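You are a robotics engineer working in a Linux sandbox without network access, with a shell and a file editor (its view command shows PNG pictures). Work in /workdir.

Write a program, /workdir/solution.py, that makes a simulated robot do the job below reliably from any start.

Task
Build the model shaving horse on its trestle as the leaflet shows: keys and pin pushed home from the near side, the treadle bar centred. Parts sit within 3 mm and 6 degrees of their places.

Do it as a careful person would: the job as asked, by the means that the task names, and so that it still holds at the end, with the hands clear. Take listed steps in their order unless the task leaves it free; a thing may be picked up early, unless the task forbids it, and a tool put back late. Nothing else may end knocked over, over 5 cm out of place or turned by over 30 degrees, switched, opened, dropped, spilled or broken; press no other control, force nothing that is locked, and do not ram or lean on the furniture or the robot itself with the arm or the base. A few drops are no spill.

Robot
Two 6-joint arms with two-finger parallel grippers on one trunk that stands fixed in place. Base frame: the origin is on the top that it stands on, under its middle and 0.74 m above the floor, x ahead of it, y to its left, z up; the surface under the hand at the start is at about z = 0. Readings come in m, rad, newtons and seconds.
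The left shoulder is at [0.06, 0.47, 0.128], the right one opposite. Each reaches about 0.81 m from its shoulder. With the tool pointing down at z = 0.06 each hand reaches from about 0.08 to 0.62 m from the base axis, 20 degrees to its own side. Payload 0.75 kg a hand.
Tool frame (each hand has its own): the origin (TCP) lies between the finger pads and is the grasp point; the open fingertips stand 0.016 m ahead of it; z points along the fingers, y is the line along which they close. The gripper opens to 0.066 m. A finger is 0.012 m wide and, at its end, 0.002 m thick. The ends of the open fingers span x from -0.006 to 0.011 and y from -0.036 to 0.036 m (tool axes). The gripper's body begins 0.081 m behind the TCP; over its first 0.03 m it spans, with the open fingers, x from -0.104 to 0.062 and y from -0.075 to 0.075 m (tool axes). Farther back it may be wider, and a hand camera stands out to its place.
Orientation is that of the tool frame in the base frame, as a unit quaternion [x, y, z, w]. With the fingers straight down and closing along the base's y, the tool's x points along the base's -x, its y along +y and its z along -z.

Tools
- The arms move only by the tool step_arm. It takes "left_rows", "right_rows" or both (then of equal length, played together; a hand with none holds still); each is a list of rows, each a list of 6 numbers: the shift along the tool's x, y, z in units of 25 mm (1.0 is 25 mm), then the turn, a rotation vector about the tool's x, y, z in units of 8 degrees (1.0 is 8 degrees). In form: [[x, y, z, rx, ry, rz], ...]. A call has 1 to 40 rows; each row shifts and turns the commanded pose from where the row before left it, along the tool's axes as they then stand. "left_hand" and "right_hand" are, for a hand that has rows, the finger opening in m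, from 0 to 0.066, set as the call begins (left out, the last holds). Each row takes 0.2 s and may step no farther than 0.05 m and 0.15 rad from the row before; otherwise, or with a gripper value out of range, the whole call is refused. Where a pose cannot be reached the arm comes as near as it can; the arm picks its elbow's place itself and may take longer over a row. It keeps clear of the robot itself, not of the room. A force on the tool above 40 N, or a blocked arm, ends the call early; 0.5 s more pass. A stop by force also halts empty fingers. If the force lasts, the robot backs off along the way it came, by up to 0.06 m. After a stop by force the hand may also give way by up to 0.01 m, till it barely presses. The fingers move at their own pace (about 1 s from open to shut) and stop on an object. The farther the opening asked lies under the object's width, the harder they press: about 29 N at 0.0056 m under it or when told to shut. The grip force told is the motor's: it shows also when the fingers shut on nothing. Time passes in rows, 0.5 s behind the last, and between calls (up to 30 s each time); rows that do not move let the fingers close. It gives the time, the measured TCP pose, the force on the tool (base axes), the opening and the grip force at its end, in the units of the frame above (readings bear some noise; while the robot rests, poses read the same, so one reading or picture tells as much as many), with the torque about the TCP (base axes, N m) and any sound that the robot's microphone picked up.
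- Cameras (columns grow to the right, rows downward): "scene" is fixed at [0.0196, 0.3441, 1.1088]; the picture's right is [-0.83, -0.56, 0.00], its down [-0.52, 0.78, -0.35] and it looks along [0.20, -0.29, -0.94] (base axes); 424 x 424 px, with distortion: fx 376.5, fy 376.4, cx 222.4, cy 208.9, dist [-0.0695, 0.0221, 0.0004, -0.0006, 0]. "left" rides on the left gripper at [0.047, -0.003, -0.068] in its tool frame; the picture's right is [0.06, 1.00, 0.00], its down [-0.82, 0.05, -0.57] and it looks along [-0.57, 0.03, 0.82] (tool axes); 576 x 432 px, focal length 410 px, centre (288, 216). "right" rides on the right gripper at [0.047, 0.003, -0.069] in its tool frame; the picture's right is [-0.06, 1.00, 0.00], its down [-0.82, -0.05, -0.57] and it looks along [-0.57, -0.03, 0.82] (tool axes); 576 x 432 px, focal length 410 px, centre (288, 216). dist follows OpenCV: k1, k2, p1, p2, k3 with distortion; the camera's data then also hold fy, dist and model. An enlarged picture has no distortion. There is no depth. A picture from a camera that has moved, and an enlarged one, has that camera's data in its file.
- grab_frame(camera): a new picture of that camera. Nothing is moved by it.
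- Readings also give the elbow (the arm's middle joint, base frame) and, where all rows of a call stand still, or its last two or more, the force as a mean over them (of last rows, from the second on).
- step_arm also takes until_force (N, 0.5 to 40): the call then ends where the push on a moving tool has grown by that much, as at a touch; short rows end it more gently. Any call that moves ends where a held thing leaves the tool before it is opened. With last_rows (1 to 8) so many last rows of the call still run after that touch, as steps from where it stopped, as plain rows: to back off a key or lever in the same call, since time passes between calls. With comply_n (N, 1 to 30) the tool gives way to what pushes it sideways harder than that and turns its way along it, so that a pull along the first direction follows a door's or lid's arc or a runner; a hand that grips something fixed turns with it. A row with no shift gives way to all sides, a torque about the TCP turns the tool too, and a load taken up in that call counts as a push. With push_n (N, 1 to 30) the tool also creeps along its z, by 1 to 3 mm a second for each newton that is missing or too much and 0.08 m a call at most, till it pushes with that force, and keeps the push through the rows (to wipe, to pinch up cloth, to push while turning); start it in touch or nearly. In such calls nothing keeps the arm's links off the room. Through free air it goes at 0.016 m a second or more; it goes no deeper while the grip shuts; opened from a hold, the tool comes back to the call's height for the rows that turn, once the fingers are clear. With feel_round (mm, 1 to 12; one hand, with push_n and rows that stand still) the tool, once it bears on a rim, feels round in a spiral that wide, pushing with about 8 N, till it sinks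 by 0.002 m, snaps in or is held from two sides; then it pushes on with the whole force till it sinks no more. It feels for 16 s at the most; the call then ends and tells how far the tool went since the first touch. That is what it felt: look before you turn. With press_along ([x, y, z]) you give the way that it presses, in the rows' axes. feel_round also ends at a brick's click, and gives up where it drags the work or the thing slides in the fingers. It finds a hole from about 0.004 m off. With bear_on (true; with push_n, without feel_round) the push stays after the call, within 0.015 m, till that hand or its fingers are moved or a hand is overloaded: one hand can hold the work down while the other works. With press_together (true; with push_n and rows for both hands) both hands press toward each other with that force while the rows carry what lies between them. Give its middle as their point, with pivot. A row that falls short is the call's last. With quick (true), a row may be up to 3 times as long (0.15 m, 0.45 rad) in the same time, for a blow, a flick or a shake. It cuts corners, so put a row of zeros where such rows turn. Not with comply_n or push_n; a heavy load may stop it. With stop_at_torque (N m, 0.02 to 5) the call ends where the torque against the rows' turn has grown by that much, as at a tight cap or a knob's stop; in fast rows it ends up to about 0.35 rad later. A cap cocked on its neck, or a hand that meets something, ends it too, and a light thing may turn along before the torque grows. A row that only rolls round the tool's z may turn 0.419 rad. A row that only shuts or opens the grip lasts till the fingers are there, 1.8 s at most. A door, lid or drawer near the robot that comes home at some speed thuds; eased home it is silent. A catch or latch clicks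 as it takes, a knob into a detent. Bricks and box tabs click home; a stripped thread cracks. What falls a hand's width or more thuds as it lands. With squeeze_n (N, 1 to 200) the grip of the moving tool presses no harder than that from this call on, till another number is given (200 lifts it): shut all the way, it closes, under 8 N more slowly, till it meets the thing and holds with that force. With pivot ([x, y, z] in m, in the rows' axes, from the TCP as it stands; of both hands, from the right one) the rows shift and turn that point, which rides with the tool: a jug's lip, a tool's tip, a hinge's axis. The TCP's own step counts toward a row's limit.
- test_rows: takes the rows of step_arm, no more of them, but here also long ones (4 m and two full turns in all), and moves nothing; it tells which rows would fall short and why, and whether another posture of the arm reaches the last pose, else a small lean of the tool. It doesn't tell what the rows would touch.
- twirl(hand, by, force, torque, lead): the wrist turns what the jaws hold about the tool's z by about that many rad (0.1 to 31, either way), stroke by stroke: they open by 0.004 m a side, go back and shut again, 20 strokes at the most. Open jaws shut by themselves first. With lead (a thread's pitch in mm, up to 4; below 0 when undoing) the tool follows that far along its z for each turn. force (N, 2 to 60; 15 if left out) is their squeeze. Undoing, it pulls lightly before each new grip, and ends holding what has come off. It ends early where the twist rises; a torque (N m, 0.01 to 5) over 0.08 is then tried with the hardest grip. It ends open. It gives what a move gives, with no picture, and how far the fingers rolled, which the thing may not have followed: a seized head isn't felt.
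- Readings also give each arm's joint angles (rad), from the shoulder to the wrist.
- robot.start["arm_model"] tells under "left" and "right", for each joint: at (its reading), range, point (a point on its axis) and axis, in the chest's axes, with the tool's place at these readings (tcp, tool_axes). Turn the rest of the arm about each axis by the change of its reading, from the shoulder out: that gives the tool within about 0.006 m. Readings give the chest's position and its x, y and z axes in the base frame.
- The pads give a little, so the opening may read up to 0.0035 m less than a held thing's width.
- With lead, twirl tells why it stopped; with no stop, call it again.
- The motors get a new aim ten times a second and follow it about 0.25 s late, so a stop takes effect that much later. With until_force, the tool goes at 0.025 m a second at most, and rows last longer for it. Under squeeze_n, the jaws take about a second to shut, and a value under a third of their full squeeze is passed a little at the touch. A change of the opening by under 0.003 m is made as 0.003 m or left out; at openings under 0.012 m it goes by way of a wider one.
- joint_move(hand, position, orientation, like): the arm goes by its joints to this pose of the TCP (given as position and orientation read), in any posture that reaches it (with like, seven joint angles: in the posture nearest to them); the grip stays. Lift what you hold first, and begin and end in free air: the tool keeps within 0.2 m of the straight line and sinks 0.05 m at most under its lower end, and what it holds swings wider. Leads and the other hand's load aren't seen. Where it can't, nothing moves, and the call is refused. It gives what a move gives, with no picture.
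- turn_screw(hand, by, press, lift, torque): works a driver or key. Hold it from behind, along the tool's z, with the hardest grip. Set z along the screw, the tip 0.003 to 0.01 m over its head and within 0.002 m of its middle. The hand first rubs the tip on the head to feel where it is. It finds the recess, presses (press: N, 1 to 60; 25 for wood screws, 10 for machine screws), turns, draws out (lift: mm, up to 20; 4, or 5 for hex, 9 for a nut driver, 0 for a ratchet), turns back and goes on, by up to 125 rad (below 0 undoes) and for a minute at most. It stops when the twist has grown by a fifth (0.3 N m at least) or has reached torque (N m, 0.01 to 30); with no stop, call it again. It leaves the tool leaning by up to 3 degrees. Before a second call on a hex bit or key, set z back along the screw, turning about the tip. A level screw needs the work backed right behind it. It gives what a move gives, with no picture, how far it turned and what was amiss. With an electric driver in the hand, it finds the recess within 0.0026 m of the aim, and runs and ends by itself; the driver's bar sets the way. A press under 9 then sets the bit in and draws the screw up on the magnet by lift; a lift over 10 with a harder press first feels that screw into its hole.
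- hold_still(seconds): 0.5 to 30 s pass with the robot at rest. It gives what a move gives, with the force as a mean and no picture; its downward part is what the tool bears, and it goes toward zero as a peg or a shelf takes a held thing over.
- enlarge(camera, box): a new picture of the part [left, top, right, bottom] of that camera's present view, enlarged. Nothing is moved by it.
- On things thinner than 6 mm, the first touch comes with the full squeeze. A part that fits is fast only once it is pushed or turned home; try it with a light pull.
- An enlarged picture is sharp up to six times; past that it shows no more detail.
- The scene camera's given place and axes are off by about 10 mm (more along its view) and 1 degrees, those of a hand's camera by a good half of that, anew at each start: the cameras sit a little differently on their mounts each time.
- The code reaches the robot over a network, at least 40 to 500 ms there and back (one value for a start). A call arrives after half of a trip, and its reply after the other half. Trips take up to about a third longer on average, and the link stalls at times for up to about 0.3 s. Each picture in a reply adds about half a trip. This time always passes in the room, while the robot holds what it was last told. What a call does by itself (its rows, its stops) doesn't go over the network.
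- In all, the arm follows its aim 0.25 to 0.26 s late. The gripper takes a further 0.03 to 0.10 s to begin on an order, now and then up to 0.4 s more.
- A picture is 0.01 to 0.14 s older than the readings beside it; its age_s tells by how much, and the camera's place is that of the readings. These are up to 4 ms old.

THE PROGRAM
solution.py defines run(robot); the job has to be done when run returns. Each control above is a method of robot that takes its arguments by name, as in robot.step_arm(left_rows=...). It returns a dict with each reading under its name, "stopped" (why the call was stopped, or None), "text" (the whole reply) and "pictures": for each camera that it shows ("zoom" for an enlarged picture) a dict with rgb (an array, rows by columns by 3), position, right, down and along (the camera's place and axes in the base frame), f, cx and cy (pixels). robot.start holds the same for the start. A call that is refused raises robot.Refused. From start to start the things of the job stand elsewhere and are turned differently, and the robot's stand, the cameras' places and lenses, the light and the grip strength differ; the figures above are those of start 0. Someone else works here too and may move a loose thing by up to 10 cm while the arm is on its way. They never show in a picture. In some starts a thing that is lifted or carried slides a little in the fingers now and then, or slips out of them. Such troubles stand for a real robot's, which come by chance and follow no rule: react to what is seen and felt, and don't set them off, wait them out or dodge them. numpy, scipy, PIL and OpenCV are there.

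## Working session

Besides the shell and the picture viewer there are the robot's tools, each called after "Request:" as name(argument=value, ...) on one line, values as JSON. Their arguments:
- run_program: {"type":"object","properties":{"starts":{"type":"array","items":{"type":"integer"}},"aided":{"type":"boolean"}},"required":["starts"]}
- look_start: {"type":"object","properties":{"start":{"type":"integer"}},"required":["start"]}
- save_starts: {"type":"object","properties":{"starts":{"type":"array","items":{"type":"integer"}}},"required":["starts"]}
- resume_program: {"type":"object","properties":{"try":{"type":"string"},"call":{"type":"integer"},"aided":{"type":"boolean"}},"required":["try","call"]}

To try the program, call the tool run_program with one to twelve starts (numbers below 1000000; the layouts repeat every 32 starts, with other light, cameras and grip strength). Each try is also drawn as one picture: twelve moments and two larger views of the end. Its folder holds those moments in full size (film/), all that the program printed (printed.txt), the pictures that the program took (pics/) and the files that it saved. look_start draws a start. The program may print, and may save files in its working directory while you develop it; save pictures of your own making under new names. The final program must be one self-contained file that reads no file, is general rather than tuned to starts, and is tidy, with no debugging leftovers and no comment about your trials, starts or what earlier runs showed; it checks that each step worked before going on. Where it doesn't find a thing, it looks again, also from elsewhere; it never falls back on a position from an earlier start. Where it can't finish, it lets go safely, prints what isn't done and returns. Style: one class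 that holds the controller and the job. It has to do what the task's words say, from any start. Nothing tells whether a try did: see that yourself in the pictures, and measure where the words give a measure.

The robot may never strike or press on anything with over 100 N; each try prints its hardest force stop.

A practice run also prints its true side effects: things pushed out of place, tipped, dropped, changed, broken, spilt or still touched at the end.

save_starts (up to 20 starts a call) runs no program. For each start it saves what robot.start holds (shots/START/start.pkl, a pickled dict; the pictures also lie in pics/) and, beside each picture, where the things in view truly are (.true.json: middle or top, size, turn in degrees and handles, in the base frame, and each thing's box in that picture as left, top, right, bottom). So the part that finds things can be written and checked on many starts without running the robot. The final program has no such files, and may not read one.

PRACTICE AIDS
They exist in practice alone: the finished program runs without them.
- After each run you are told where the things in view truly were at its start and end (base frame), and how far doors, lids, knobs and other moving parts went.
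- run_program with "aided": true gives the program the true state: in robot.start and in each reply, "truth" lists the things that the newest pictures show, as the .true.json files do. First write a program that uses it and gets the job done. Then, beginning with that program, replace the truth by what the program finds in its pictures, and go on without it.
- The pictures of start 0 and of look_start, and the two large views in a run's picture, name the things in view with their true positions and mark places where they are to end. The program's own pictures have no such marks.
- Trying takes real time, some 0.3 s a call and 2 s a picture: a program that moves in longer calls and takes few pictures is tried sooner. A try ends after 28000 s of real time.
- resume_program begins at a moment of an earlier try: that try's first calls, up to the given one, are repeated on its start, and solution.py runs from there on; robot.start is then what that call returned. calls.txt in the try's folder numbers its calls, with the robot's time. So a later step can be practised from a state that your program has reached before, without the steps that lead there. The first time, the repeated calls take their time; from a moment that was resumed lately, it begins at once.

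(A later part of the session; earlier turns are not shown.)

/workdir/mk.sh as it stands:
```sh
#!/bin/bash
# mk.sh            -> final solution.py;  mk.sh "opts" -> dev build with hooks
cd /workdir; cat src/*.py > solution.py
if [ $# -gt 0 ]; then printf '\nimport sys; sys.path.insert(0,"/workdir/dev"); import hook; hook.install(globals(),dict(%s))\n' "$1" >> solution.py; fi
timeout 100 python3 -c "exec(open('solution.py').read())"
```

```bash
cd /workdir && cat src/j_work.py
```

```text
    # ------------------------------------------------------------ handling parts

    def holds(self, arm):
        """Whether a hand still has its part; if not, the part may stick in its hole, or else is lost."""
        thing = arm.load
        if thing and arm.gap < 0.4 * arm.width:
            arm.load, thing.frame, thing.state = None, self.tool(arm) @ arm.grip, 'started' if thing.depth < np.inf else 'lost'
            self.set_fingers(arm, opening_for(arm.width))
            if thing.state == 'started':
                self.withdraw(arm)
                self.check(thing, None)
        return bool(arm.load)

    def sight(self, arm, thing):
        """Measure a part against the hand that comes for it; tells whether it is where it was."""
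        view, before = self.look(arm), thing.frame
        if thing.state == 'started' and self.measure(thing, [view]):
            return True
        result = self.locate(thing, view, thing.frame)
        if result.there:
            thing.frame = result.frames[0]
            self.adopt(result.view)
        return result.there and gap_between(before, thing.frame)[0] < 12 * MM

    def reach_for(self, arm, thing, anchor, tool, opening):
        """Bring open fingers round a part, to a pose in the frame of an anchor; tells whether they are there."""
        self.park(self.other(arm))
        arm.retreat = thing.kind.retreat
        if opening < arm.gap - 5 * MM:
            self.set_fingers(arm, opening)
        if not (self.travel(arm, joints_for(arm.chain, anchor.frame @ tool @ arm.retreat), opening) and self.sight(arm, thing)):
            return False
        way = (anchor.frame @ tool)[:3, 2]
        if (self.settle(arm, anchor.frame @ tool @ at(z=-25), way, 1.8 * MM) and self.glide(arm, anchor.frame @ tool @ at(z=-5))
                and (self.sight(arm, thing) or thing.state == 'started') and self.settle(arm, anchor.frame @ tool, way, tries=2)):
            return True
        self.withdraw(arm)
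        return False

    def pick(self, arm, thing, grip):
        """Take a part with a grip, and lift it if it is loose; tells whether it is then in the hand."""
        tool, arm.width, arm.planned = grip.tools[0], grip.widths[0], grip.tools[0]
        if not self.reach_for(arm, thing, thing, tool, opening_for(arm.width)):
            return False
        if not (self.squeeze(arm) and -5 * MM < arm.gap - arm.width < 1.8 * MM):
            arm.troubles.append(arm.joints)
            self.set_fingers(arm, opening_for(arm.width))
            self.withdraw(arm)
            return False
        arm.grip = inverse(self.tool(arm)) @ thing.frame
        arm.grip = shifted(arm.grip, -place(arm.grip, tool[:3, 3])[1] * Y)
        arm.load, arm.grip_share, loose, thing.state = thing, 0.7, thing.state == 'loose', 'held'
        for _ in range(2):
            if loose:
                self.glide(arm, shifted(self.tool(arm), LIFT))
            if not self.holds(arm):
                return False
            arm.grip = self.fit_grip(arm, self.look(arm))[0]
            if not loose or (self.tool(arm) @ arm.grip - thing.frame)[2, 3] > 0.65 * LIFT[2]:
                break
        return True

    def drag(self, thing):
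        """Draw a flat part out of a tight spot with shut fingers pressed on its top; tells whether that was tried."""
        flat = len(thing.kind.same) < 3 and place(thing.frame, thing.kind.model.corners)[:, 2].max() < 35 * MM
        plan = flat and self.plan_drag(thing)
        if not (plan and np.isfinite(plan.cost)):
            return False
        if self.reach_for(plan.arm, thing, thing, plan.tool @ at(z=-3), 0.0):
            for tool in shifted(thing.frame @ plan.tool, np.outer([0, 1], plan.shift)):
                softness = np.clip(60 * length((tool - plan.arm.drawn.base)[:2, 3]) ** 2, 3, 10) * MM
                if not self.glide(plan.arm, shifted(tool, -softness * Z), 3 * MM):
                    break
            self.withdraw(plan.arm)
            thing.failures //= 2
        thing.state = 'lost'
        return True

    def withdraw(self, arm):
        self.relax(arm)
        self.glide(arm, self.tool(arm) @ arm.retreat)

    def release(self, arm, state):
        """Let go of a part that is borne by something, and draw the hand back."""
        self.relax(arm)
        arm.load.frame, arm.load.state = self.tool(arm) @ arm.grip, state
        arm.load = None
        self.set_fingers(arm, opening_for(arm.width))
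        self.withdraw(arm)

    def put_down(self, arm, legs=()):
        """Lay a held part on the table, if possible where one of the legs can take it up, and at worst just as it hangs."""
        thing, hanging = arm.load, pose(rotation=hand_axes(0)) @ arm.grip
        hanging = shifted(hanging, -Z * min(place(hanging, thing.kind.model.corners)[:, 2].min(), -FINGER_TIP))
        held, grips = (arm, grip_set([inverse(arm.grip)], [arm.width], [0.0])), grips_on(thing.kind.name)
        self.park(self.other(arm))
        for height, rests in [*[(each * MM, None) for each in (0, 0, 4, 8, 15)], *[(2 * MM, [hanging])] * 3]:
            spots = self.free_spots(thing, height, rests)
            for choices in ([[leg] for leg in legs], [[(each, grips)] for each in self.arms], [[]]):
                cost, spot, _ = min([(np.inf, None, None)] + [self.best_spot(thing, spots, [held, *more]) for more in choices],
                                    key=lambda result: result[0])
                if np.isfinite(cost):
                    break
            if spot is not None and self.travel(arm, joints_for(arm.chain, shifted(spot, LIFT) @ inverse(arm.grip))):
                if self.holds(arm):
                    arm.grip = self.fit_grip(arm, self.look(arm))[0]
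                    self.settle(arm, shifted(spot, 10 * MM * Z) @ inverse(arm.grip), -Z, 2.5 * MM)
                    self.glide(arm, shifted(spot, -4 * MM * Z) @ inverse(arm.grip), 3 * MM)
                if self.holds(arm):
                    self.release(arm, 'lost' if rests else 'loose')
                    thing.frame = pose(np.r_[thing.frame[:2, 3], spot[2, 3] - height], spot[:3, :3])
            if not self.holds(arm):
                return

    # ------------------------------------------------------------ fitting parts

    def on_way(self, stroke, depth, rise=1.0):
        """The pose that a stroke's part should have at a depth."""
        step = stroke.step
        rise = rise * step.rise * np.interp(depth - step.gate, [-step.gate, 0, HOVER, 3 * HOVER], [0, 1, 1, 2]) * Z
        return shifted(self.homes(step)[stroke.home], self.way_out(step, stroke.side) * depth + rise)

    def depth_of(self, stroke, frame):
        tip = stroke.step.kind.tip
        return (place(frame, tip) - place(self.on_way(stroke, 0), tip)) @ self.way_out(stroke.step, stroke.side)

    def progress(self, thing):
        """A part's depth, how far its tip is off its way, in the trestle's axes, and by which angle it is turned off it."""
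        depth, tip = self.depth_of(thing.stroke, thing.frame), thing.kind.tip
        wanted = self.on_way(thing.stroke, depth)
        return depth, (place(thing.frame, tip) - place(wanted, tip)) @ self.trestle.frame[:3, :3], gap_between(thing.frame, wanted)[1]

    def well_held(self, arm, anew=False):
        """Whether a part that may have slid in the fingers can still make its stroke, if anew to any of its home poses."""
        thing, stroke, tool = arm.load, arm.load.stroke, inverse(arm.grip)
        if thing.depth < stroke.step.gate or np.all(np.less(gap_between(tool, arm.planned), (3 * MM, 4 * DEG))):
            return True
        grips = grip_set([tool], [arm.width], [0.0])
        costs = self.stroke(arm, thing, stroke.step, stroke.side, None, stroke.end, grips=grips).table[:, 0]
        stroke.home = costs.argmin() if anew else stroke.home
        return costs[stroke.home] < np.inf and pinched(thing.kind, grips.tools, grips.widths / 2, 4.5 * MM)[0]

    def line_up(self, arm):
        """Bring the free arm to its post, and the held part before its hole; gives that post, or None."""
        thing, stroke, step = arm.load, arm.load.stroke, arm.load.stroke.step
        focus = place(self.homes(step)[0], thing.kind.tip) + self.way_out(step, stroke.side) * step.watched
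        if thing.depth == np.inf:
            first = [shifted(self.on_way(stroke, step.gate + STANDOFF), HEADROOM), self.on_way(stroke, step.gate + HOVER)]
            if not (self.park(arm) or self.holds(arm)):
                return None
        else:
            first = [self.on_way(stroke, thing.depth)] * 2
        post = self.look_on(arm, thing, focus, np.array([*first, self.on_way(stroke, stroke.end)]))
        ready = post and (thing.depth < np.inf or self.travel(arm, joints_for(arm.chain, first[0] @ inverse(arm.grip))))
        return post if ready else None

    def insert(self, arm, post):
        """Work the held part along its way to its stroke's end, measuring it after each move; tells whether it got there."""
        thing, stroke, step = arm.load, arm.load.stroke, arm.load.stroke.step
        way = -self.way_out(step, stroke.side)
        probe, stride, beyond = np.multiply((5, 9, 1.5) if step.level else (7, 15, 4), MM)
        seated = stroke.end == 0 and thing.kind is not BAR and thing.kind is not KEY
        within = 3 * MM if stroke.end or thing.kind is KEY else min(0.7 * step.home, 2 * MM)
        tolerance, stalls, start, goal, stand = 1.0, 0, np.inf, np.inf, self.trestle.frame

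        def tool_for(depth):
            return self.on_way(stroke, depth) @ inverse(arm.grip)

        for _ in range(50):
            twice = goal == np.inf and start > step.gate - 3 * MM
            if stalls > 7 or not (self.holds(arm) and self.measure_load(arm, post, twice)):
                return False
            depth, off, askew = self.progress(thing)
            if (goal < 0 and depth < within) if seated else abs(depth - stroke.end) < within:
                return True
            if gap_between(stand, self.trestle.frame)[0] > 12 * MM or not self.well_held(arm):
                return False
            goal = max(goal, stroke.end)
            stalled = goal < np.inf and depth > goal + 0.6 * np.clip(start - goal, 0, 8 * MM)
            thing.depth, stalls, start, goal = depth, stalls + stalled, depth, np.inf
            deepest = -beyond * (1 + stalls / 3) if seated else stroke.end + 1 * MM * (thing.kind is KEY)
            outside = depth > step.gate - (3 if stalled else 2) * MM
            if stalled and stalls % 2:
                goal = max(depth - probe, deepest)
                going = self.wiggle(arm, tool_for(goal), way, (2 + stalls / 3) * MM)
            elif outside and (stalled or depth > step.gate + 2 * HOVER or length([*off / step.catch, askew / (3 * DEG)]) > tolerance):
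                tolerance += 0.15
                going = depth < step.gate + 3 * HOVER or self.glide(arm, tool_for(depth))
                if going and abs(depth - step.gate - HOVER) > HOVER:
                    going = self.approach(arm, tool_for(step.gate + 3 * HOVER), way, not stalled)
                going = going and self.settle(arm, tool_for(step.gate + HOVER), way, 0.9 * MM)
            elif outside:
                tolerance, goal = 0.8, step.gate - probe
                going = self.glide(arm, shifted(self.tool(arm), way * (depth - goal)), 3 * MM)
            elif stalled or depth < stroke.end:
                going = self.glide(arm, tool_for(max(depth + 4 * MM * stalled, stroke.end + 1 * MM)), 3 * MM)
            else:
                goal = max(depth - stride * np.clip(2 - length(off) / HOVER, 0.35, 1), deepest)
                going = self.glide(arm, tool_for(goal), 3 * MM)
            stalls += 2 * (not going)
        return False

    def carry_out(self, arm):
        """Insert the held part, let it go and measure it; if it will not go in, lay it down again."""
        thing, stroke, step = arm.load, arm.load.stroke, arm.load.stroke.step
        for _ in range(2):
            if not self.well_held(arm, True):
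                break
            post = self.line_up(arm)
            arrived = post is not None and self.insert(arm, post)
            if not self.holds(arm):
                return
            thing.frame, thing.failures = self.tool(arm) @ arm.grip, thing.failures + (not arrived)
            thing.depth, off, _ = self.progress(thing)
            if arrived or (length(off) < 20 * MM and thing.depth < step.borne):
                self.release(arm, 'started')
                return self.check(thing, self.both_views(arm, place(thing.frame, thing.kind.tip)), thing.kind is not KEY)
            arm.troubles.append(arm.joints)
            if (post or length(off) < 20 * MM) and thing.depth < step.gate + 2 * HOVER:
                self.glide(arm, shifted(self.tool(arm), self.way_out(step, stroke.side) * (step.gate + 3 * HOVER - thing.depth)))
            thing.depth = np.inf
        self.put_down(arm)

    def pinch(self, key):
        """Press a key home with one finger on its head and one behind its tenon; tells whether there is room for that."""
        tenon = self.parts[key.stroke.step.on]
        middle, aside = pose((0, -10 * MM, key.stroke.step.seat[2, 3] + 5.6 * MM)), max(key.depth - 10 * MM, 0)
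        tools = [middle @ turned(Y, lean) @ pose(rotation=hand_axes(heading)) @ pose(-FINGER_TIP * Z)
                 for lean in np.arange(-24, 25, 4) for heading in (0, np.pi)]
        grips = grip_set(tools, [WIDE_OPEN] * len(tools), np.zeros(len(tools)))
        costs = np.array([self.grip_costs(arm, key, grips, tenon.frame[None], np.zeros(3))[0] for arm in self.arms])
        hand, best = np.unravel_index(self.cheapest(costs.ravel(), key), costs.shape)
        if not np.isfinite(costs.min()):
            return False
        arm = self.arms[hand]
        if self.reach_for(arm, key, tenon, pose(-aside * Y) @ tools[best], WIDE_OPEN):
            if aside:
                self.glide(arm, tenon.frame @ tools[best], 3 * MM)
            self.set_fingers(arm, PINCH_GAP - min(key.pinches, 3) * MM)
            key.depth, key.pinches = np.clip(arm.gap - PINCH_GAP - 1 * MM, 0, key.depth), key.pinches + 1
            self.set_fingers(arm, arm.gap + 20 * MM)
            self.withdraw(arm)
            self.check(key, [self.look(arm)])
        key.failures += key.state != 'built'
        key.pinches *= key.state != 'built'
        return True

    def check(self, part, views, finished=True):
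        """See how a part that was let go sits, and count it as built if it is in its place."""
        if not ((views and self.measure(part, views)) or self.examine(part)):
            part.state = 'lost'
            return
        step, (depth, off, askew) = part.stroke.step, self.progress(part)
        if finished and abs(depth) < step.home and length(off) < 1.8 * MM + 2 * step.play[0] and askew < 5 * DEG + step.play[4]:
            part.state = 'built'

    # ------------------------------------------------------------ the job

    def advance(self, number):
        """Make one attempt at a step: take a part, and put it in or lay it down better."""
        step, thing = LEAFLET_STEPS[number - 1], self.parts[number]
        if thing and thing.state == 'started':
            if thing.kind is KEY and thing.depth < 21 * MM and self.pinch(thing):
                return
            plan = self.plan_onward(thing, step)
        else:
            parts = [thing for thing in self.things if thing.kind is step.kind and thing.state in ('loose', 'lost')]
            for thing in parts:
                if thing.state == 'lost':
                    self.search(thing)
            known = [thing for thing in parts if thing.frame is not None] or [thing for thing in parts[:1] if self.search(thing)]
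            if not known:
                return
            strokes = self.first_strokes(known[0], step)
            if not any(np.isfinite(each.costs).any() for each in strokes):
                known[0].failures += 1
                return
            thing = known[0] if len(known) == 1 else min(known, key=lambda each: self.plan(each, strokes).cost + 3 * each.failures)
            self.parts[number], thing.depth = thing, np.inf
            if not self.inspect(thing):
                thing.state = 'lost'
                return
            plan = self.plan(thing, strokes)
            if plan.cost > 30 - 4.5 * thing.failures and self.drag(thing):
                return
        if not (np.isfinite(plan.cost) and self.pick(plan.arm, thing, plan.grip)):
            thing.failures += 1
            if thing.state == 'started':
                self.check(thing, None)
            elif thing.state == 'loose':
                thing.state = 'lost'
        elif plan.stroke:
            thing.stroke = plan.stroke
            self.carry_out(plan.arm)
        else:
            self.put_down(plan.arm, self.finishing_legs(thing, strokes))

    def in_place(self, number):
        return self.parts[number] is not None and self.parts[number].state == 'built'

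    def build(self, number):
        """Do one step of the leaflet; tells whether its part is in place."""
        for _ in range(12):
            if self.in_place(number) or any(arm.load for arm in self.arms):
                break
            troubles = sum(thing.failures for thing in self.things)
            self.advance(number)
            if sum(thing.failures for thing in self.things) > troubles:
                self.find_trestle()
        return self.in_place(number)

    def review(self):
        """Measure again all that later work may have shaken loose; tells whether it is still in place."""
        for part in self.built[1:]:
            if any(part.kind is kind for kind in (KEY, PIN, BAR, PAD)):
                part.state = 'started'
                self.check(part, None)
        return len(self.built) == len(self.parts)

    def run(self):
        numbers = range(1, len(self.parts))
        for _ in range(4 * self.explore()):
            if not all(self.build(number) for number in numbers) or self.review():
                break
        for arm in self.arms:
            if arm.load:
                self.put_down(arm)
            self.park(arm)
        missing = [LEAFLET_STEPS[number - 1].kind.name for number in numbers if not self.in_place(number)]
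        print('Not in place: ' + ', '.join(missing) + '.' if missing else 'The shaving horse is built.')


def run(robot):
    HorseBuilder(robot).run()
```

```bash
cd /workdir && cat dev/pl.py && ./mk.sh "tmax=3600,fails=9" && OMP_NUM_THREADS=1 timeout 500 python3 dev/pl.py 4 16 25 3 12 5 17 20 21 22 23 2>&1 | tail -150
```

```text
"""Offline planner check on the true layouts: pl.py n..."""
from st import *
import json,time
NAMES={'trestle':TRESTLE,'leaflet':LEAFLET,'bridge':BRIDGE,'block':BLOCK,'rest':PIN_REST,'lever':LEVER,'board':SEAT,'head':HEAD,'pad':PAD,'riser':RISER,'bar':BAR,'pin':PIN,'key':KEY}
def truth_solids(T):
    out=[]
    for t in T:
        k=NAMES.get(t['name'].split()[-1])
        if k is None or (k is LEAFLET and t['centre'][1]<-0.5): continue
        R=spin(Z,t['yaw']*DEG)
        if k is KEY: R=R@KEY_SLOPE[:3,:3]
        if k is RISER and t['tilt']>20: R=R@spin(Y,np.pi/2)
        out.append((k,pose(np.array(t['centre'])-R@k.model.middle,R),t))
    return out
def known(n):
    start=pickle.load(open(f'/workdir/shots/{n}/start.pkl','rb')); th={}
    for c in ('scene','left','right'):
        for t in json.load(open(f'/workdir/shots/{n}/pics/000_{c}.true.json'))['things']: th[t['name']+str(t['centre'])]=t
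    e=HorseBuilder(Record(start=start)); e.unexplored=[]; S=truth_solids(th.values()); e.walls=np.array([0.72,0.62])
    for t in e.things:
        c=[s for s in S if s[0] is t.kind]
        if c: t.frame=c[0][1]; S=[s for s in S if s is not c[0]]
    T={t.kind.name:t for t in e.things}
    if T['lever'].frame is None: T['lever'].frame=T['slotted block'].frame@at(60,0,8)
    if T['leaflet'].frame is not None: e.walls[0]=T['leaflet'].frame[0,3]+0.11
    e.walls[0]=max(e.walls[0],max(t.frame[0,3] for t in e.standing())+0.06)
    return e
def walk(e,upto=99,say=lambda *a:None):
    for k,st in enumerate(LEAFLET_STEPS[:upto],1):
        ths=sorted([t for t in e.things if t.kind is st.kind and t.state=='loose'],key=lambda t:t.frame is None); th=ths[0]
        th=say(k,st,ths) or th
        th.frame=e.parts[st.on].frame@st.seat; th.state='built'; e.parts[k]=th; th.stroke=Record(step=st,home=0,side=1)
if __name__=='__main__':
  for n in map(int,sys.argv[1:]):
    e=known(n); o=[]; t0=time.time()
    def say(k,st,ths):
        ths=[t for t in ths if t.frame is not None]
        if not ths: return
        fin=e.first_strokes(ths[0],st); ps=[e.plan(t,fin) for t in ths]; i=np.argmin([p.cost for p in ps]); p,th=ps[i],ths[i]
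        s=f"{k}{st.kind.name[:3]}:{p.arm.name[0]}{p.cost:.0f}"+('R' if p.stroke is None else '')
        g=min(x.costs.min() for x in fin)
        if g>7: s=f'**GOAL{g:.0f}'+s
        if p.stroke is not None and p.stroke.end>0 and st.kind is KEY: s="**pause"+s
        elif p.stroke is not None and p.stroke.end>0:
            th.stroke,th.depth=p.stroke,p.stroke.end; s+=f'[{p.stroke.side}'
            while th.depth>0:
                th.frame=e.on_way(th.stroke,th.depth); q=e.plan_onward(th,st); s+=f' {q.arm.name[0]}{q.stroke.end*1000:.0f}/{q.cost:.0f}'; th.depth=q.stroke.end
                if not np.isfinite(q.cost): s='**'+s; break
            s+=']'
        if not np.isfinite(p.cost): s='**'+s
        if p.cost>11 or '**' in s: o.append(s)
        return th
    walk(e,say=say)
    print(n,' '.join(o),f'{time.time()-t0:.0f}s',flush=True)
4 10key:r19R 29s
16 10key:r19R 11sea:r20R 26s
25 2ris:l12R **pause10key:r6 **11sea:linf 19s
3  42s
12 10key:r13R 31s
5  27s
17  46s
20  31s
21  36s
22  34s
23  42s
```

Request:
run_program(starts=[241,244,245,246,247,267,272,260], aided=true)

```text
start 241: the program ran to its end; ended at 3513 s after 1410 calls; force stops 0; side effects: none; picture: runs/044_start241/film.png
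truly, at the start (base frame, m): model trestle middle [0.359, -0.027, 0.064], turned -100.0 degrees; cherry riser middle [0.514, 0.168, 0.045], turned 72.0 degrees; cherry riser middle [0.47, 0.253, 0.045], turned -107.0 degrees; slotted bridge middle [0.363, 0.483, 0.01], turned 9.0 degrees; maple lever middle [0.357, 0.259, 0.105], turned -81.0 degrees; walnut horse head middle [0.123, -0.256, 0.011], turned 141.0 degrees; brass pivot pin middle [0.289, -0.288, 0.016], turned -88.0 degrees; walnut treadle bar middle [0.294, -0.33, 0.016], turned -88.0 degrees; tapered walnut key middle [0.295, -0.372, 0.017], turned -88.0 degrees; cherry seat board middle [0.415, -0.482, 0.007], turned -48.0 degrees; green leather seat pad middle [0.104, 0.245, 0.008], turned -120.0 degrees; leaflet middle [0.588, -0.189, 0.133], turned -87.0 degrees; slotted block middle [0.348, 0.318, 0.012], turned -81.0 degrees; pin rest middle [0.295, -0.372, 0.007], turned -88.0 degrees
truly, at the end (base frame, m): model trestle middle [0.359, -0.027, 0.064], turned -100.0 degrees; cherry riser middle [0.375, 0.066, 0.136], turned -100.0 degrees; cherry riser middle [0.386, 0.125, 0.137], turned -100.0 degrees; slotted bridge middle [0.371, 0.041, 0.147], turned -100.0 degrees; maple lever middle [0.365, 0.007, 0.116], turned -100.0 degrees; walnut horse head middle [0.363, -0.007, 0.178], turned -100.0 degrees; walnut treadle bar middle [0.365, 0.007, 0.044], turned 81.0 degrees; tapered walnut key middle [0.385, 0.124, 0.163], turned -100.0 degrees; cherry seat board middle [0.338, -0.155, 0.114], turned -100.0 degrees; green leather seat pad middle [0.337, -0.155, 0.129], turned -100.0 degrees; slotted block middle [0.348, 0.318, 0.012], turned -81.0 degrees; pin rest middle [0.295,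 -0.371, 0.007], turned -88.0 degrees; leaflet middle [0.588, -0.189, 0.133], turned -87.0 degrees
truly, parts that move: tan card box inner wall turns from 90 (shut) to 0 (open) degrees: -0 at the start, -0 to -0 on the way, -0 at the end; tan card box left front ear turns from 90 (shut) to 0 (open) degrees: -0 at the start, -0 to -0 on the way, -0 at the end; tan card box wall top turns from 90 (shut) to 0 (open) degrees: -0 at the start, -0 to -0 on the way, -0 at the end; tan card box front wall turns from 90 (shut) to 0 (open) degrees: -0 at the start, -0 to -0 on the way, -0 at the end
The shaving horse is built.

start 244: the program ran to its end; ended at 3064 s after 1328 calls; force stops 0; side effects: none; picture: runs/044_start244/film.png
truly, at the start (base frame, m): model trestle middle [0.276, -0.027, 0.064], turned -90.0 degrees; cherry riser middle [0.4, -0.012, 0.045], turned -116.0 degrees; cherry riser middle [0.119, 0.178, 0.045], turned -14.0 degrees; slotted bridge middle [0.274, 0.406, 0.01], turned 91.0 degrees; maple lever middle [0.414, 0.287, 0.105], turned -91.0 degrees; walnut horse head middle [0.42, -0.528, 0.011], turned -158.0 degrees; brass pivot pin middle [0.164, -0.28, 0.016], turned -54.0 degrees; walnut treadle bar middle [0.191, -0.312, 0.016], turned -54.0 degrees; tapered walnut key middle [0.215, -0.346, 0.017], turned -54.0 degrees; tapered walnut key middle [0.423, -0.303, 0.005], turned -97.0 degrees; tapered walnut key middle [0.33, -0.46, 0.005], turned 43.0 degrees; cherry seat board middle [0.428, -0.388, 0.007], turned -1.0 degrees; green leather seat pad middle [0.51, 0.105, 0.008], turned 4.0 degrees; pin rest middle [0.215, -0.346, 0.007], turned -54.0 degrees; leaflet middle [0.585, -0.21, 0.133],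 turned -93.0 degrees; slotted block middle [0.415, 0.347, 0.012], turned -91.0 degrees
truly, at the end (base frame, m): model trestle middle [0.276, -0.027, 0.064], turned -90.0 degrees; cherry riser middle [0.278, 0.127, 0.137], turned -91.0 degrees; cherry riser middle [0.277, 0.068, 0.136], turned -91.0 degrees; slotted bridge middle [0.277, 0.042, 0.147], turned -91.0 degrees; maple lever middle [0.276, 0.007, 0.116], turned -90.0 degrees; walnut horse head middle [0.276, -0.006, 0.178], turned -90.0 degrees; brass pivot pin middle [0.272, 0.007, 0.146], turned -91.0 degrees; walnut treadle bar middle [0.276, 0.008, 0.044], turned -90.0 degrees; tapered walnut key middle [0.277, 0.007, 0.194], turned -91.0 degrees; tapered walnut key middle [0.277, 0.067, 0.162], turned -91.0 degrees; tapered walnut key middle [0.278, 0.127, 0.163], turned -90.0 degrees; cherry seat board middle [0.275, -0.156, 0.114], turned 90.0 degrees; green leather seat pad middle [0.275, -0.157, 0.129], turned 89.0 degrees; slotted block middle [0.415, 0.347, 0.012], turned -91.0 degrees; pin rest middle [0.216, -0.347, 0.007], turned -54.0 degrees; leaflet middle [0.585, -0.21, 0.133], turned -93.0 degrees
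truly, parts that move: tan card box left front ear turns from 90 (shut) to 0 (open) degrees: -0 at the start, -0 to -0 on the way, -0 at the end; tan card box inner wall turns from 90 (shut) to 0 (open) degrees: -0 at the start, -0 to -0 on the way, -0 at the end
The shaving horse is built.

start 245: the program ran to its end; ended at 2921 s after 1279 calls; force stops 0; side effects: none; picture: runs/044_start245/film.png
truly, at the start (base frame, m): model trestle middle [0.358, -0.024, 0.064], turned -100.0 degrees; cherry riser middle [0.182, 0.253, 0.045], turned 86.0 degrees; cherry riser middle [0.59, 0.218, 0.045], turned -4.0 degrees; slotted bridge middle [0.292, 0.448, 0.01], turned -155.0 degrees; maple lever middle [0.462, 0.278, 0.105], turned -87.0 degrees; walnut horse head middle [0.139, -0.341, 0.011], turned -107.0 degrees; brass pivot pin middle [0.329, -0.271, 0.016], turned -90.0 degrees; walnut treadle bar middle [0.332, -0.313, 0.016], turned -90.0 degrees; tapered walnut key middle [0.332, -0.355, 0.017], turned -90.0 degrees; tapered walnut key middle [0.449, -0.446, 0.005], turned -139.0 degrees; tapered walnut key middle [0.231, -0.487, 0.005], turned -27.0 degrees; cherry seat board middle [0.426, -0.555, 0.007], turned 177.0 degrees; green leather seat pad middle [0.173, 0.071, 0.008], turned 85.0 degrees; pin rest middle [0.332, -0.355, 0.007], turned -90.0 degrees; leaflet middle [0.599, -0.223, 0.133], turned -94.0 degrees; slotted block middle [0.459, 0.338, 0.012], turned -87.0 degrees
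truly, at the end (base frame, m): model trestle middle [0.358, -0.024, 0.064], turned -100.0 degrees; cherry riser middle [0.374, 0.07, 0.136], turned -99.0 degrees; cherry riser middle [0.384, 0.129, 0.137], turned -99.0 degrees; slotted bridge middle [0.37, 0.044, 0.147], turned -99.0 degrees; maple lever middle [0.364, 0.01, 0.116], turned -100.0 degrees; walnut horse head middle [0.362, -0.003, 0.178], turned -100.0 degrees; brass pivot pin middle [0.361, 0.01, 0.146], turned -99.0 degrees; walnut treadle bar middle [0.363, 0.011, 0.044], turned 81.0 degrees; tapered walnut key middle [0.375, 0.069, 0.162], turned -99.0 degrees; tapered walnut key middle [0.385, 0.128, 0.163], turned -99.0 degrees; tapered walnut key middle [0.365, 0.009, 0.194], turned -100.0 degrees; cherry seat board middle [0.337, -0.152, 0.114], turned 81.0 degrees; green leather seat pad middle [0.337, -0.152, 0.129], turned 81.0 degrees; pin rest middle [0.332, -0.355, 0.007], turned -90.0 degrees; slotted block middle [0.459, 0.338, 0.012], turned -87.0 degrees; leaflet middle [0.599, -0.223, 0.133], turned -94.0 degrees
truly, parts that move: tan card box inner wall turns from 90 (shut) to 0 (open) degrees: -0 at the start, -0 to -0 on the way, -0 at the end; tan card box left front ear turns from 90 (shut) to 0 (open) degrees: -0 at the start, -0 to -0 on the way, -0 at the end; tan card box wall top turns from 90 (shut) to 0 (open) degrees: -0 at the start, -0 to -0 on the way, -0 at the end
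The shaving horse is built.

start 246: the program ran to its end; ended at 2846 s after 1293 calls; force stops 0; side effects: none; picture: runs/044_start246/film.png
truly, at the start (base frame, m): model trestle middle [0.359, 0.023, 0.064], turned -88.0 degrees; cherry riser middle [0.609, 0.196, 0.045], turned 86.0 degrees; cherry riser middle [0.225, 0.253, 0.045], turned -79.0 degrees; slotted bridge middle [0.335, 0.363, 0.01], turned -85.0 degrees; maple lever middle [0.462, 0.358, 0.105], turned -84.0 degrees; walnut horse head middle [0.215, -0.029, 0.011], turned 145.0 degrees; brass pivot pin middle [0.255, -0.241, 0.016], turned -90.0 degrees; walnut treadle bar middle [0.258, -0.283, 0.016], turned -90.0 degrees; tapered walnut key middle [0.258, -0.325, 0.017], turned -90.0 degrees; tapered walnut key middle [0.259, -0.367, 0.017], turned -90.0 degrees; tapered walnut key middle [0.377, -0.408, 0.005], turned -76.0 degrees; cherry seat board middle [0.454, -0.251, 0.007], turned -179.0 degrees; green leather seat pad middle [0.101, 0.13, 0.008], turned 112.0 degrees; pin rest middle [0.258, -0.325, 0.007], turned -90.0 degrees; leaflet middle [0.641, -0.155, 0.133], turned -92.0 degrees
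truly, at the end (base frame, m): model trestle middle [0.359, 0.023, 0.064], turned -88.0 degrees; cherry riser middle [0.356, 0.117, 0.136], turned -88.0 degrees; cherry riser middle [0.354, 0.177, 0.137], turned -88.0 degrees; slotted bridge middle [0.357, 0.092, 0.147], turned -88.0 degrees; maple lever middle [0.358, 0.056, 0.116], turned -88.0 degrees; walnut horse head middle [0.358, 0.044, 0.178], turned -88.0 degrees; brass pivot pin middle [0.354, 0.056, 0.146], turned -88.0 degrees; walnut treadle bar middle [0.36, 0.056, 0.044], turned 92.0 degrees; tapered walnut key middle [0.355, 0.116, 0.162], turned -88.0 degrees; tapered walnut key middle [0.358, 0.056, 0.194], turned -88.0 degrees; tapered walnut key middle [0.354, 0.176, 0.163], turned -88.0 degrees; cherry seat board middle [0.364, -0.107, 0.114], turned -88.0 degrees; green leather seat pad middle [0.365, -0.107, 0.129], turned 92.0 degrees; pin rest middle [0.258, -0.326, 0.007], turned -90.0 degrees; slotted block middle [0.456, 0.418, 0.012], turned -84.0 degrees; paint carton middle [0.319, -0.655, 0.01], turned -86.0 degrees
truly, parts that move: tan card box inner wall turns from 90 (shut) to 0 (open) degrees: -0 at the start, -0 to -0 on the way, -0 at the end; tan card box wall top turns from 90 (shut) to 0 (open) degrees: -0 at the start, -0 to -0 on the way, -0 at the end; tan card box left front ear turns from 90 (shut) to 0 (open) degrees: -0 at the start, -0 to -0 on the way, -0 at the end
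The shaving horse is built.

start 247: the program ran to its end; ended at 2946 s after 1258 calls; force stops 0; side effects: none; picture: runs/044_start247/film.png
truly, at the start (base frame, m): model trestle middle [0.389, 0.025, 0.064], turned -86.0 degrees; cherry riser middle [0.612, 0.388, 0.045], turned 63.0 degrees; cherry riser middle [0.395, 0.359, 0.045], turned 5.0 degrees; slotted bridge middle [0.326, 0.396, 0.01], turned -96.0 degrees; maple lever middle [0.464, 0.297, 0.105], turned -86.0 degrees; walnut horse head middle [0.244, 0.002, 0.011], turned -88.0 degrees; brass pivot pin middle [0.373, -0.263, 0.016], turned -102.0 degrees; walnut treadle bar middle [0.367, -0.304, 0.016], turned -102.0 degrees; tapered walnut key middle [0.358, -0.345, 0.017], turned -102.0 degrees; tapered walnut key middle [0.349, -0.386, 0.017], turned -102.0 degrees; tapered walnut key middle [0.184, -0.346, 0.005], turned -28.0 degrees; cherry seat board middle [0.574, -0.453, 0.007], turned 26.0 degrees; green leather seat pad middle [0.183, 0.197, 0.008], turned -16.0 degrees; pin rest middle [0.358, -0.345, 0.007], turned -102.0 degrees; slotted block middle [0.46, 0.357, 0.012], turned -86.0 degrees; leaflet middle [0.652, -0.142, 0.133], turned -90.0 degrees
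truly, at the end (base frame, m): model trestle middle [0.389, 0.025, 0.064], turned -86.0 degrees; cherry riser middle [0.382, 0.119, 0.136], turned -86.0 degrees; cherry riser middle [0.377, 0.179, 0.137], turned -86.0 degrees; slotted bridge middle [0.384, 0.094, 0.147], turned -86.0 degrees; maple lever middle [0.386, 0.06, 0.116], turned 94.0 degrees; walnut horse head middle [0.388, 0.045, 0.178], turned -86.0 degrees; brass pivot pin middle [0.383, 0.059, 0.146], turned -86.0 degrees; walnut treadle bar middle [0.385, 0.061, 0.044], turned -86.0 degrees; tapered walnut key middle [0.381, 0.119, 0.162], turned -86.0 degrees; tapered walnut key middle [0.387, 0.058, 0.194], turned -86.0 degrees; tapered walnut key middle [0.379, 0.179, 0.163], turned -85.0 degrees; cherry seat board middle [0.398, -0.105, 0.114], turned -86.0 degrees; green leather seat pad middle [0.398, -0.105, 0.129], turned 94.0 degrees; pin rest middle [0.357, -0.347, 0.007], turned -102.0 degrees; slotted block middle [0.46, 0.357, 0.012], turned -86.0 degrees; paint carton middle [0.319, -0.655, 0.01], turned -86.0 degrees
truly, parts that move: tan card box left front ear turns from 90 (shut) to 0 (open) degrees: -0 at the start, -0 to -0 on the way, -0 at the end; tan card box inner wall turns from 90 (shut) to 0 (open) degrees: -0 at the start, -0 to -0 on the way, -0 at the end
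The shaving horse is built.

start 267: the program ran to its end; ended at 2908 s after 1337 calls; force stops 0; side effects: none; picture: runs/044_start267/film.png
truly, at the start (base frame, m): model trestle middle [0.403, 0.051, 0.064], turned -89.0 degrees; cherry riser middle [0.415, 0.419, 0.045], turned 96.0 degrees; cherry riser middle [0.578, 0.186, 0.045], turned -141.0 degrees; slotted bridge middle [0.188, 0.344, 0.01], turned 80.0 degrees; maple lever middle [0.55, 0.322, 0.105], turned -70.0 degrees; walnut horse head middle [0.208, -0.369, 0.011], turned 131.0 degrees; brass pivot pin middle [0.372, -0.204, 0.016], turned -100.0 degrees; walnut treadle bar middle [0.368, -0.246, 0.016], turned -100.0 degrees; tapered walnut key middle [0.361, -0.288, 0.017], turned -100.0 degrees; tapered walnut key middle [0.227, -0.274, 0.005], turned -174.0 degrees; tapered walnut key middle [0.313, -0.426, 0.005], turned -46.0 degrees; cherry seat board middle [0.571, -0.43, 0.007], turned 175.0 degrees; green leather seat pad middle [0.271, 0.131, 0.008], turned -126.0 degrees; pin rest middle [0.361, -0.288, 0.007], turned -100.0 degrees; leaflet middle [0.608, -0.136, 0.133], turned -97.0 degrees; slotted block middle [0.529, 0.378, 0.012], turned -70.0 degrees
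truly, at the end (base frame, m): model trestle middle [0.403, 0.051, 0.064], turned -89.0 degrees; cherry riser middle [0.401, 0.206, 0.137], turned -90.0 degrees; cherry riser middle [0.402, 0.146, 0.136], turned -89.0 degrees; slotted bridge middle [0.402, 0.121, 0.147], turned -89.0 degrees; maple lever middle [0.403, 0.086, 0.116], turned -90.0 degrees; walnut horse head middle [0.402, 0.073, 0.178], turned -90.0 degrees; brass pivot pin middle [0.399, 0.086, 0.146], turned -89.0 degrees; walnut treadle bar middle [0.401, 0.086, 0.044], turned -90.0 degrees; tapered walnut key middle [0.403, 0.086, 0.194], turned -90.0 degrees; tapered walnut key middle [0.402, 0.206, 0.163], turned -90.0 degrees; tapered walnut key middle [0.403, 0.146, 0.162], turned -89.0 degrees; cherry seat board middle [0.405, -0.078, 0.114], turned 91.0 degrees; green leather seat pad middle [0.404, -0.079, 0.129], turned 91.0 degrees; pin rest middle [0.361, -0.289, 0.007], turned -99.0 degrees; slotted block middle [0.529, 0.378, 0.012], turned -70.0 degrees; paint carton middle [0.319, -0.655, 0.01], turned -86.0 degrees
truly, parts that move: tan card box inner wall turns from 90 (shut) to 0 (open) degrees: -0 at the start, -0 to -0 on the way, -0 at the end; tan card box left front ear turns from 90 (shut) to 0 (open) degrees: -0 at the start, -0 to -0 on the way, -0 at the end
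The shaving horse is built.

start 272: the program ran to its end; ended at 3284 s after 1457 calls; force stops 0; side effects: none; picture: runs/044_start272/film.png
truly, at the start (base frame, m): model trestle middle [0.241, 0.021, 0.064], turned -89.0 degrees; cherry riser middle [0.452, 0.329, 0.045], turned 35.0 degrees; cherry riser middle [0.209, 0.414, 0.045], turned 65.0 degrees; slotted bridge middle [0.488, 0.154, 0.01], turned -89.0 degrees; maple lever middle [0.322, 0.281, 0.105], turned -82.0 degrees; walnut horse head middle [0.306, -0.348, 0.011], turned -76.0 degrees; brass pivot pin middle [0.214, -0.218, 0.016], turned -87.0 degrees; walnut treadle bar middle [0.22, -0.259, 0.016], turned -87.0 degrees; tapered walnut key middle [0.075, -0.256, 0.005], turned -9.0 degrees; tapered walnut key middle [0.225, -0.343, 0.017], turned -87.0 degrees; tapered walnut key middle [0.342, -0.445, 0.005], turned -150.0 degrees; cherry seat board middle [0.211, -0.512, 0.007], turned 7.0 degrees; green leather seat pad middle [0.093, 0.174, 0.008], turned -115.0 degrees; leaflet middle [0.512, -0.231, 0.133], turned -82.0 degrees; pin rest middle [0.222, -0.301, 0.007], turned -87.0 degrees; slotted block middle [0.314, 0.34, 0.012], turned -82.0 degrees
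truly, at the end (base frame, m): model trestle middle [0.241, 0.021, 0.064], turned -89.0 degrees; cherry riser middle [0.239, 0.175, 0.137], turned -90.0 degrees; cherry riser middle [0.24, 0.115, 0.136], turned -89.0 degrees; slotted bridge middle [0.24, 0.09, 0.147], turned -90.0 degrees; maple lever middle [0.24, 0.055, 0.116], turned -89.0 degrees; walnut horse head middle [0.241, 0.042, 0.178], turned -89.0 degrees; brass pivot pin middle [0.236, 0.055, 0.146], turned -90.0 degrees; walnut treadle bar middle [0.241, 0.056, 0.044], turned 90.0 degrees; tapered walnut key middle [0.241, 0.055, 0.194], turned -89.0 degrees; tapered walnut key middle [0.241, 0.115, 0.162], turned -90.0 degrees; tapered walnut key middle [0.24, 0.175, 0.163], turned -89.0 degrees; cherry seat board middle [0.242, -0.109, 0.114], turned -90.0 degrees; green leather seat pad middle [0.242, -0.109, 0.129], turned 90.0 degrees; slotted block middle [0.314, 0.34, 0.012], turned -82.0 degrees; leaflet middle [0.512, -0.231, 0.133], turned -82.0 degrees; pin rest middle [0.222, -0.302, 0.007], turned -86.0 degrees
truly, parts that move: tan card box inner wall turns from 90 (shut) to 0 (open) degrees: -0 at the start, -0 to -0 on the way, -0 at the end; tan card box wall top turns from 90 (shut) to 0 (open) degrees: -0 at the start, -0 to -0 on the way, -0 at the end; tan card box left front ear turns from 90 (shut) to 0 (open) degrees: -0 at the start, -0 to -0 on the way, -0 at the end
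The shaving horse is built.

start 260: the program ran to its end; ended at 3327 s after 1441 calls; force stops 0; side effects: none; picture: runs/044_start260/film.png
truly, at the start (base frame, m): model trestle middle [0.352, 0.024, 0.064], turned -99.0 degrees; cherry riser middle [0.65, 0.325, 0.015], turned -148.0 degrees; cherry riser middle [0.62, 0.449, 0.045], turned 14.0 degrees; slotted bridge middle [0.4, 0.367, 0.01], turned -74.0 degrees; maple lever middle [0.584, 0.208, 0.105], turned -58.0 degrees; walnut horse head middle [0.19, -0.075, 0.011], turned -129.0 degrees; brass pivot pin middle [0.329, -0.221, 0.016], turned -90.0 degrees; walnut treadle bar middle [0.332, -0.263, 0.016], turned -90.0 degrees; tapered walnut key middle [0.389, -0.311, 0.005], turned -14.0 degrees; tapered walnut key middle [0.434, -0.392, 0.005], turned 29.0 degrees; cherry seat board middle [0.47, -0.292, 0.007], turned -89.0 degrees; green leather seat pad middle [0.197, 0.374, 0.008], turned 59.0 degrees; pin rest middle [0.332, -0.305, 0.007], turned -90.0 degrees; leaflet middle [0.638, -0.165, 0.133], turned -90.0 degrees; slotted block middle [0.553, 0.259, 0.012], turned -58.0 degrees
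truly, at the end (base frame, m): model trestle middle [0.352, 0.024, 0.064], turned -99.0 degrees; cherry riser middle [0.367, 0.117, 0.136], turned -99.0 degrees; cherry riser middle [0.376, 0.176, 0.137], turned -99.0 degrees; slotted bridge middle [0.363, 0.092, 0.147], turned -99.0 degrees; maple lever middle [0.357, 0.058, 0.116], turned -99.0 degrees; walnut horse head middle [0.355, 0.044, 0.178], turned -99.0 degrees; brass pivot pin middle [0.353, 0.058, 0.146], turned -99.0 degrees; walnut treadle bar middle [0.358, 0.059, 0.044], turned 81.0 degrees; tapered walnut key middle [0.367, 0.117, 0.162], turned -99.0 degrees; tapered walnut key middle [0.377, 0.176, 0.163], turned -98.0 degrees; cherry seat board middle [0.332, -0.104, 0.114], turned -99.0 degrees; green leather seat pad middle [0.332, -0.104, 0.129], turned -99.0 degrees; pin rest middle [0.332, -0.306, 0.007], turned -90.0 degrees; slotted block middle [0.552, 0.259, 0.012], turned -59.0 degrees; paint carton middle [0.319, -0.655, 0.01], turned -86.0 degrees; tan card box left front ear middle [0.243, -0.666, 0.002], turned to -0.0 degrees (shut 90.0, open 0.0)
truly, parts that move: tan card box left front ear turns from 90 (shut) to 0 (open) degrees: -0 at the start, -0 to -0 on the way, -0 at the end; tan card box inner wall turns from 90 (shut) to 0 (open) degrees: -0 at the start, -0 to -0 on the way, -0 at the end; tan card box wall top turns from 90 (shut) to 0 (open) degrees: -0 at the start, -0 to -0 on the way, -0 at the end; tan card box front wall turns from 90 (shut) to 0 (open) degrees: -0 at the start, -0 to -0 on the way, -0 at the end
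The shaving horse is built.
```

View /workdir/runs/044_start241/film.png

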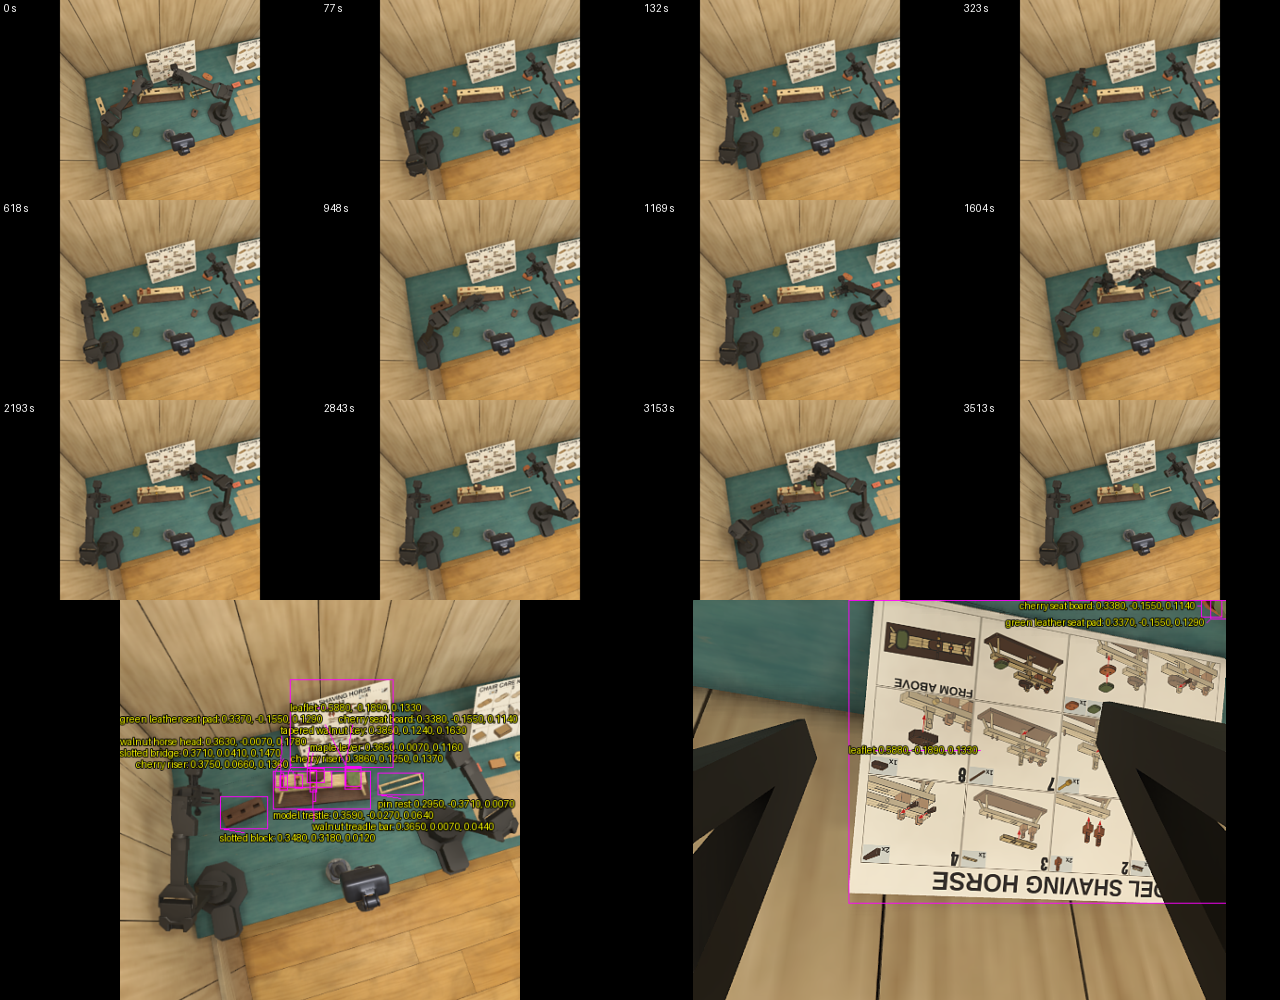

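```bash
cd /workdir && cp -r src /tmp/src_044 && cp -r src /workdir/dev/src_044 && for s in 241 244 245 246 247 267 272 260; do echo "== $s"; W=150 ./lg 044_start$s 0 99999 'STOP|TEXT|< pick False|< insert False|well_held False|> drag|> put_down' | head -20; done
```

```text
== 241
324 > put_down R
463 > put_down R
887 > put_down R
981 > put_down R
1206 > put_down L
1226 < pick False 
== 244
311 > put_down R
432 > put_down R
941 > put_down R
1137 > put_down L
== 245
309 > put_down R
431 > put_down R
632 > put_down R
877 > put_down R
972 > put_down R
== 246
315 > put_down R
432 > put_down R
905 > put_down R
1085 > put_down L
== 247
318 > put_down R
442 > put_down R
919 > put_down R
1122 > put_down L
== 267
321 > put_down R
453 > put_down R
851 > put_down R
948 > put_down R
1152 > put_down L
== 272
306 > put_down R
424 > put_down R
627 > put_down R
645 < pick False 
966 > put_down R
998 > put_down R
1027 > put_down R
1063 > put_down R
1179 TEXT right hand out of reach, approached as far as the arm can: row 2 (row 2: the arm would meet the robot's body; short by 0.006 m and 0.0 rad)
1182 < pick False (7s)
1218 > put_down R
1303 > put_down L
== 260
181 > put_down L
342 > put_down R
463 > put_down R
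672 < pick False (7s)
707 > put_down R
992 < pick False (11s)
1030 < pick False (12s)
1068 > put_down R
1251 > put_down L
```

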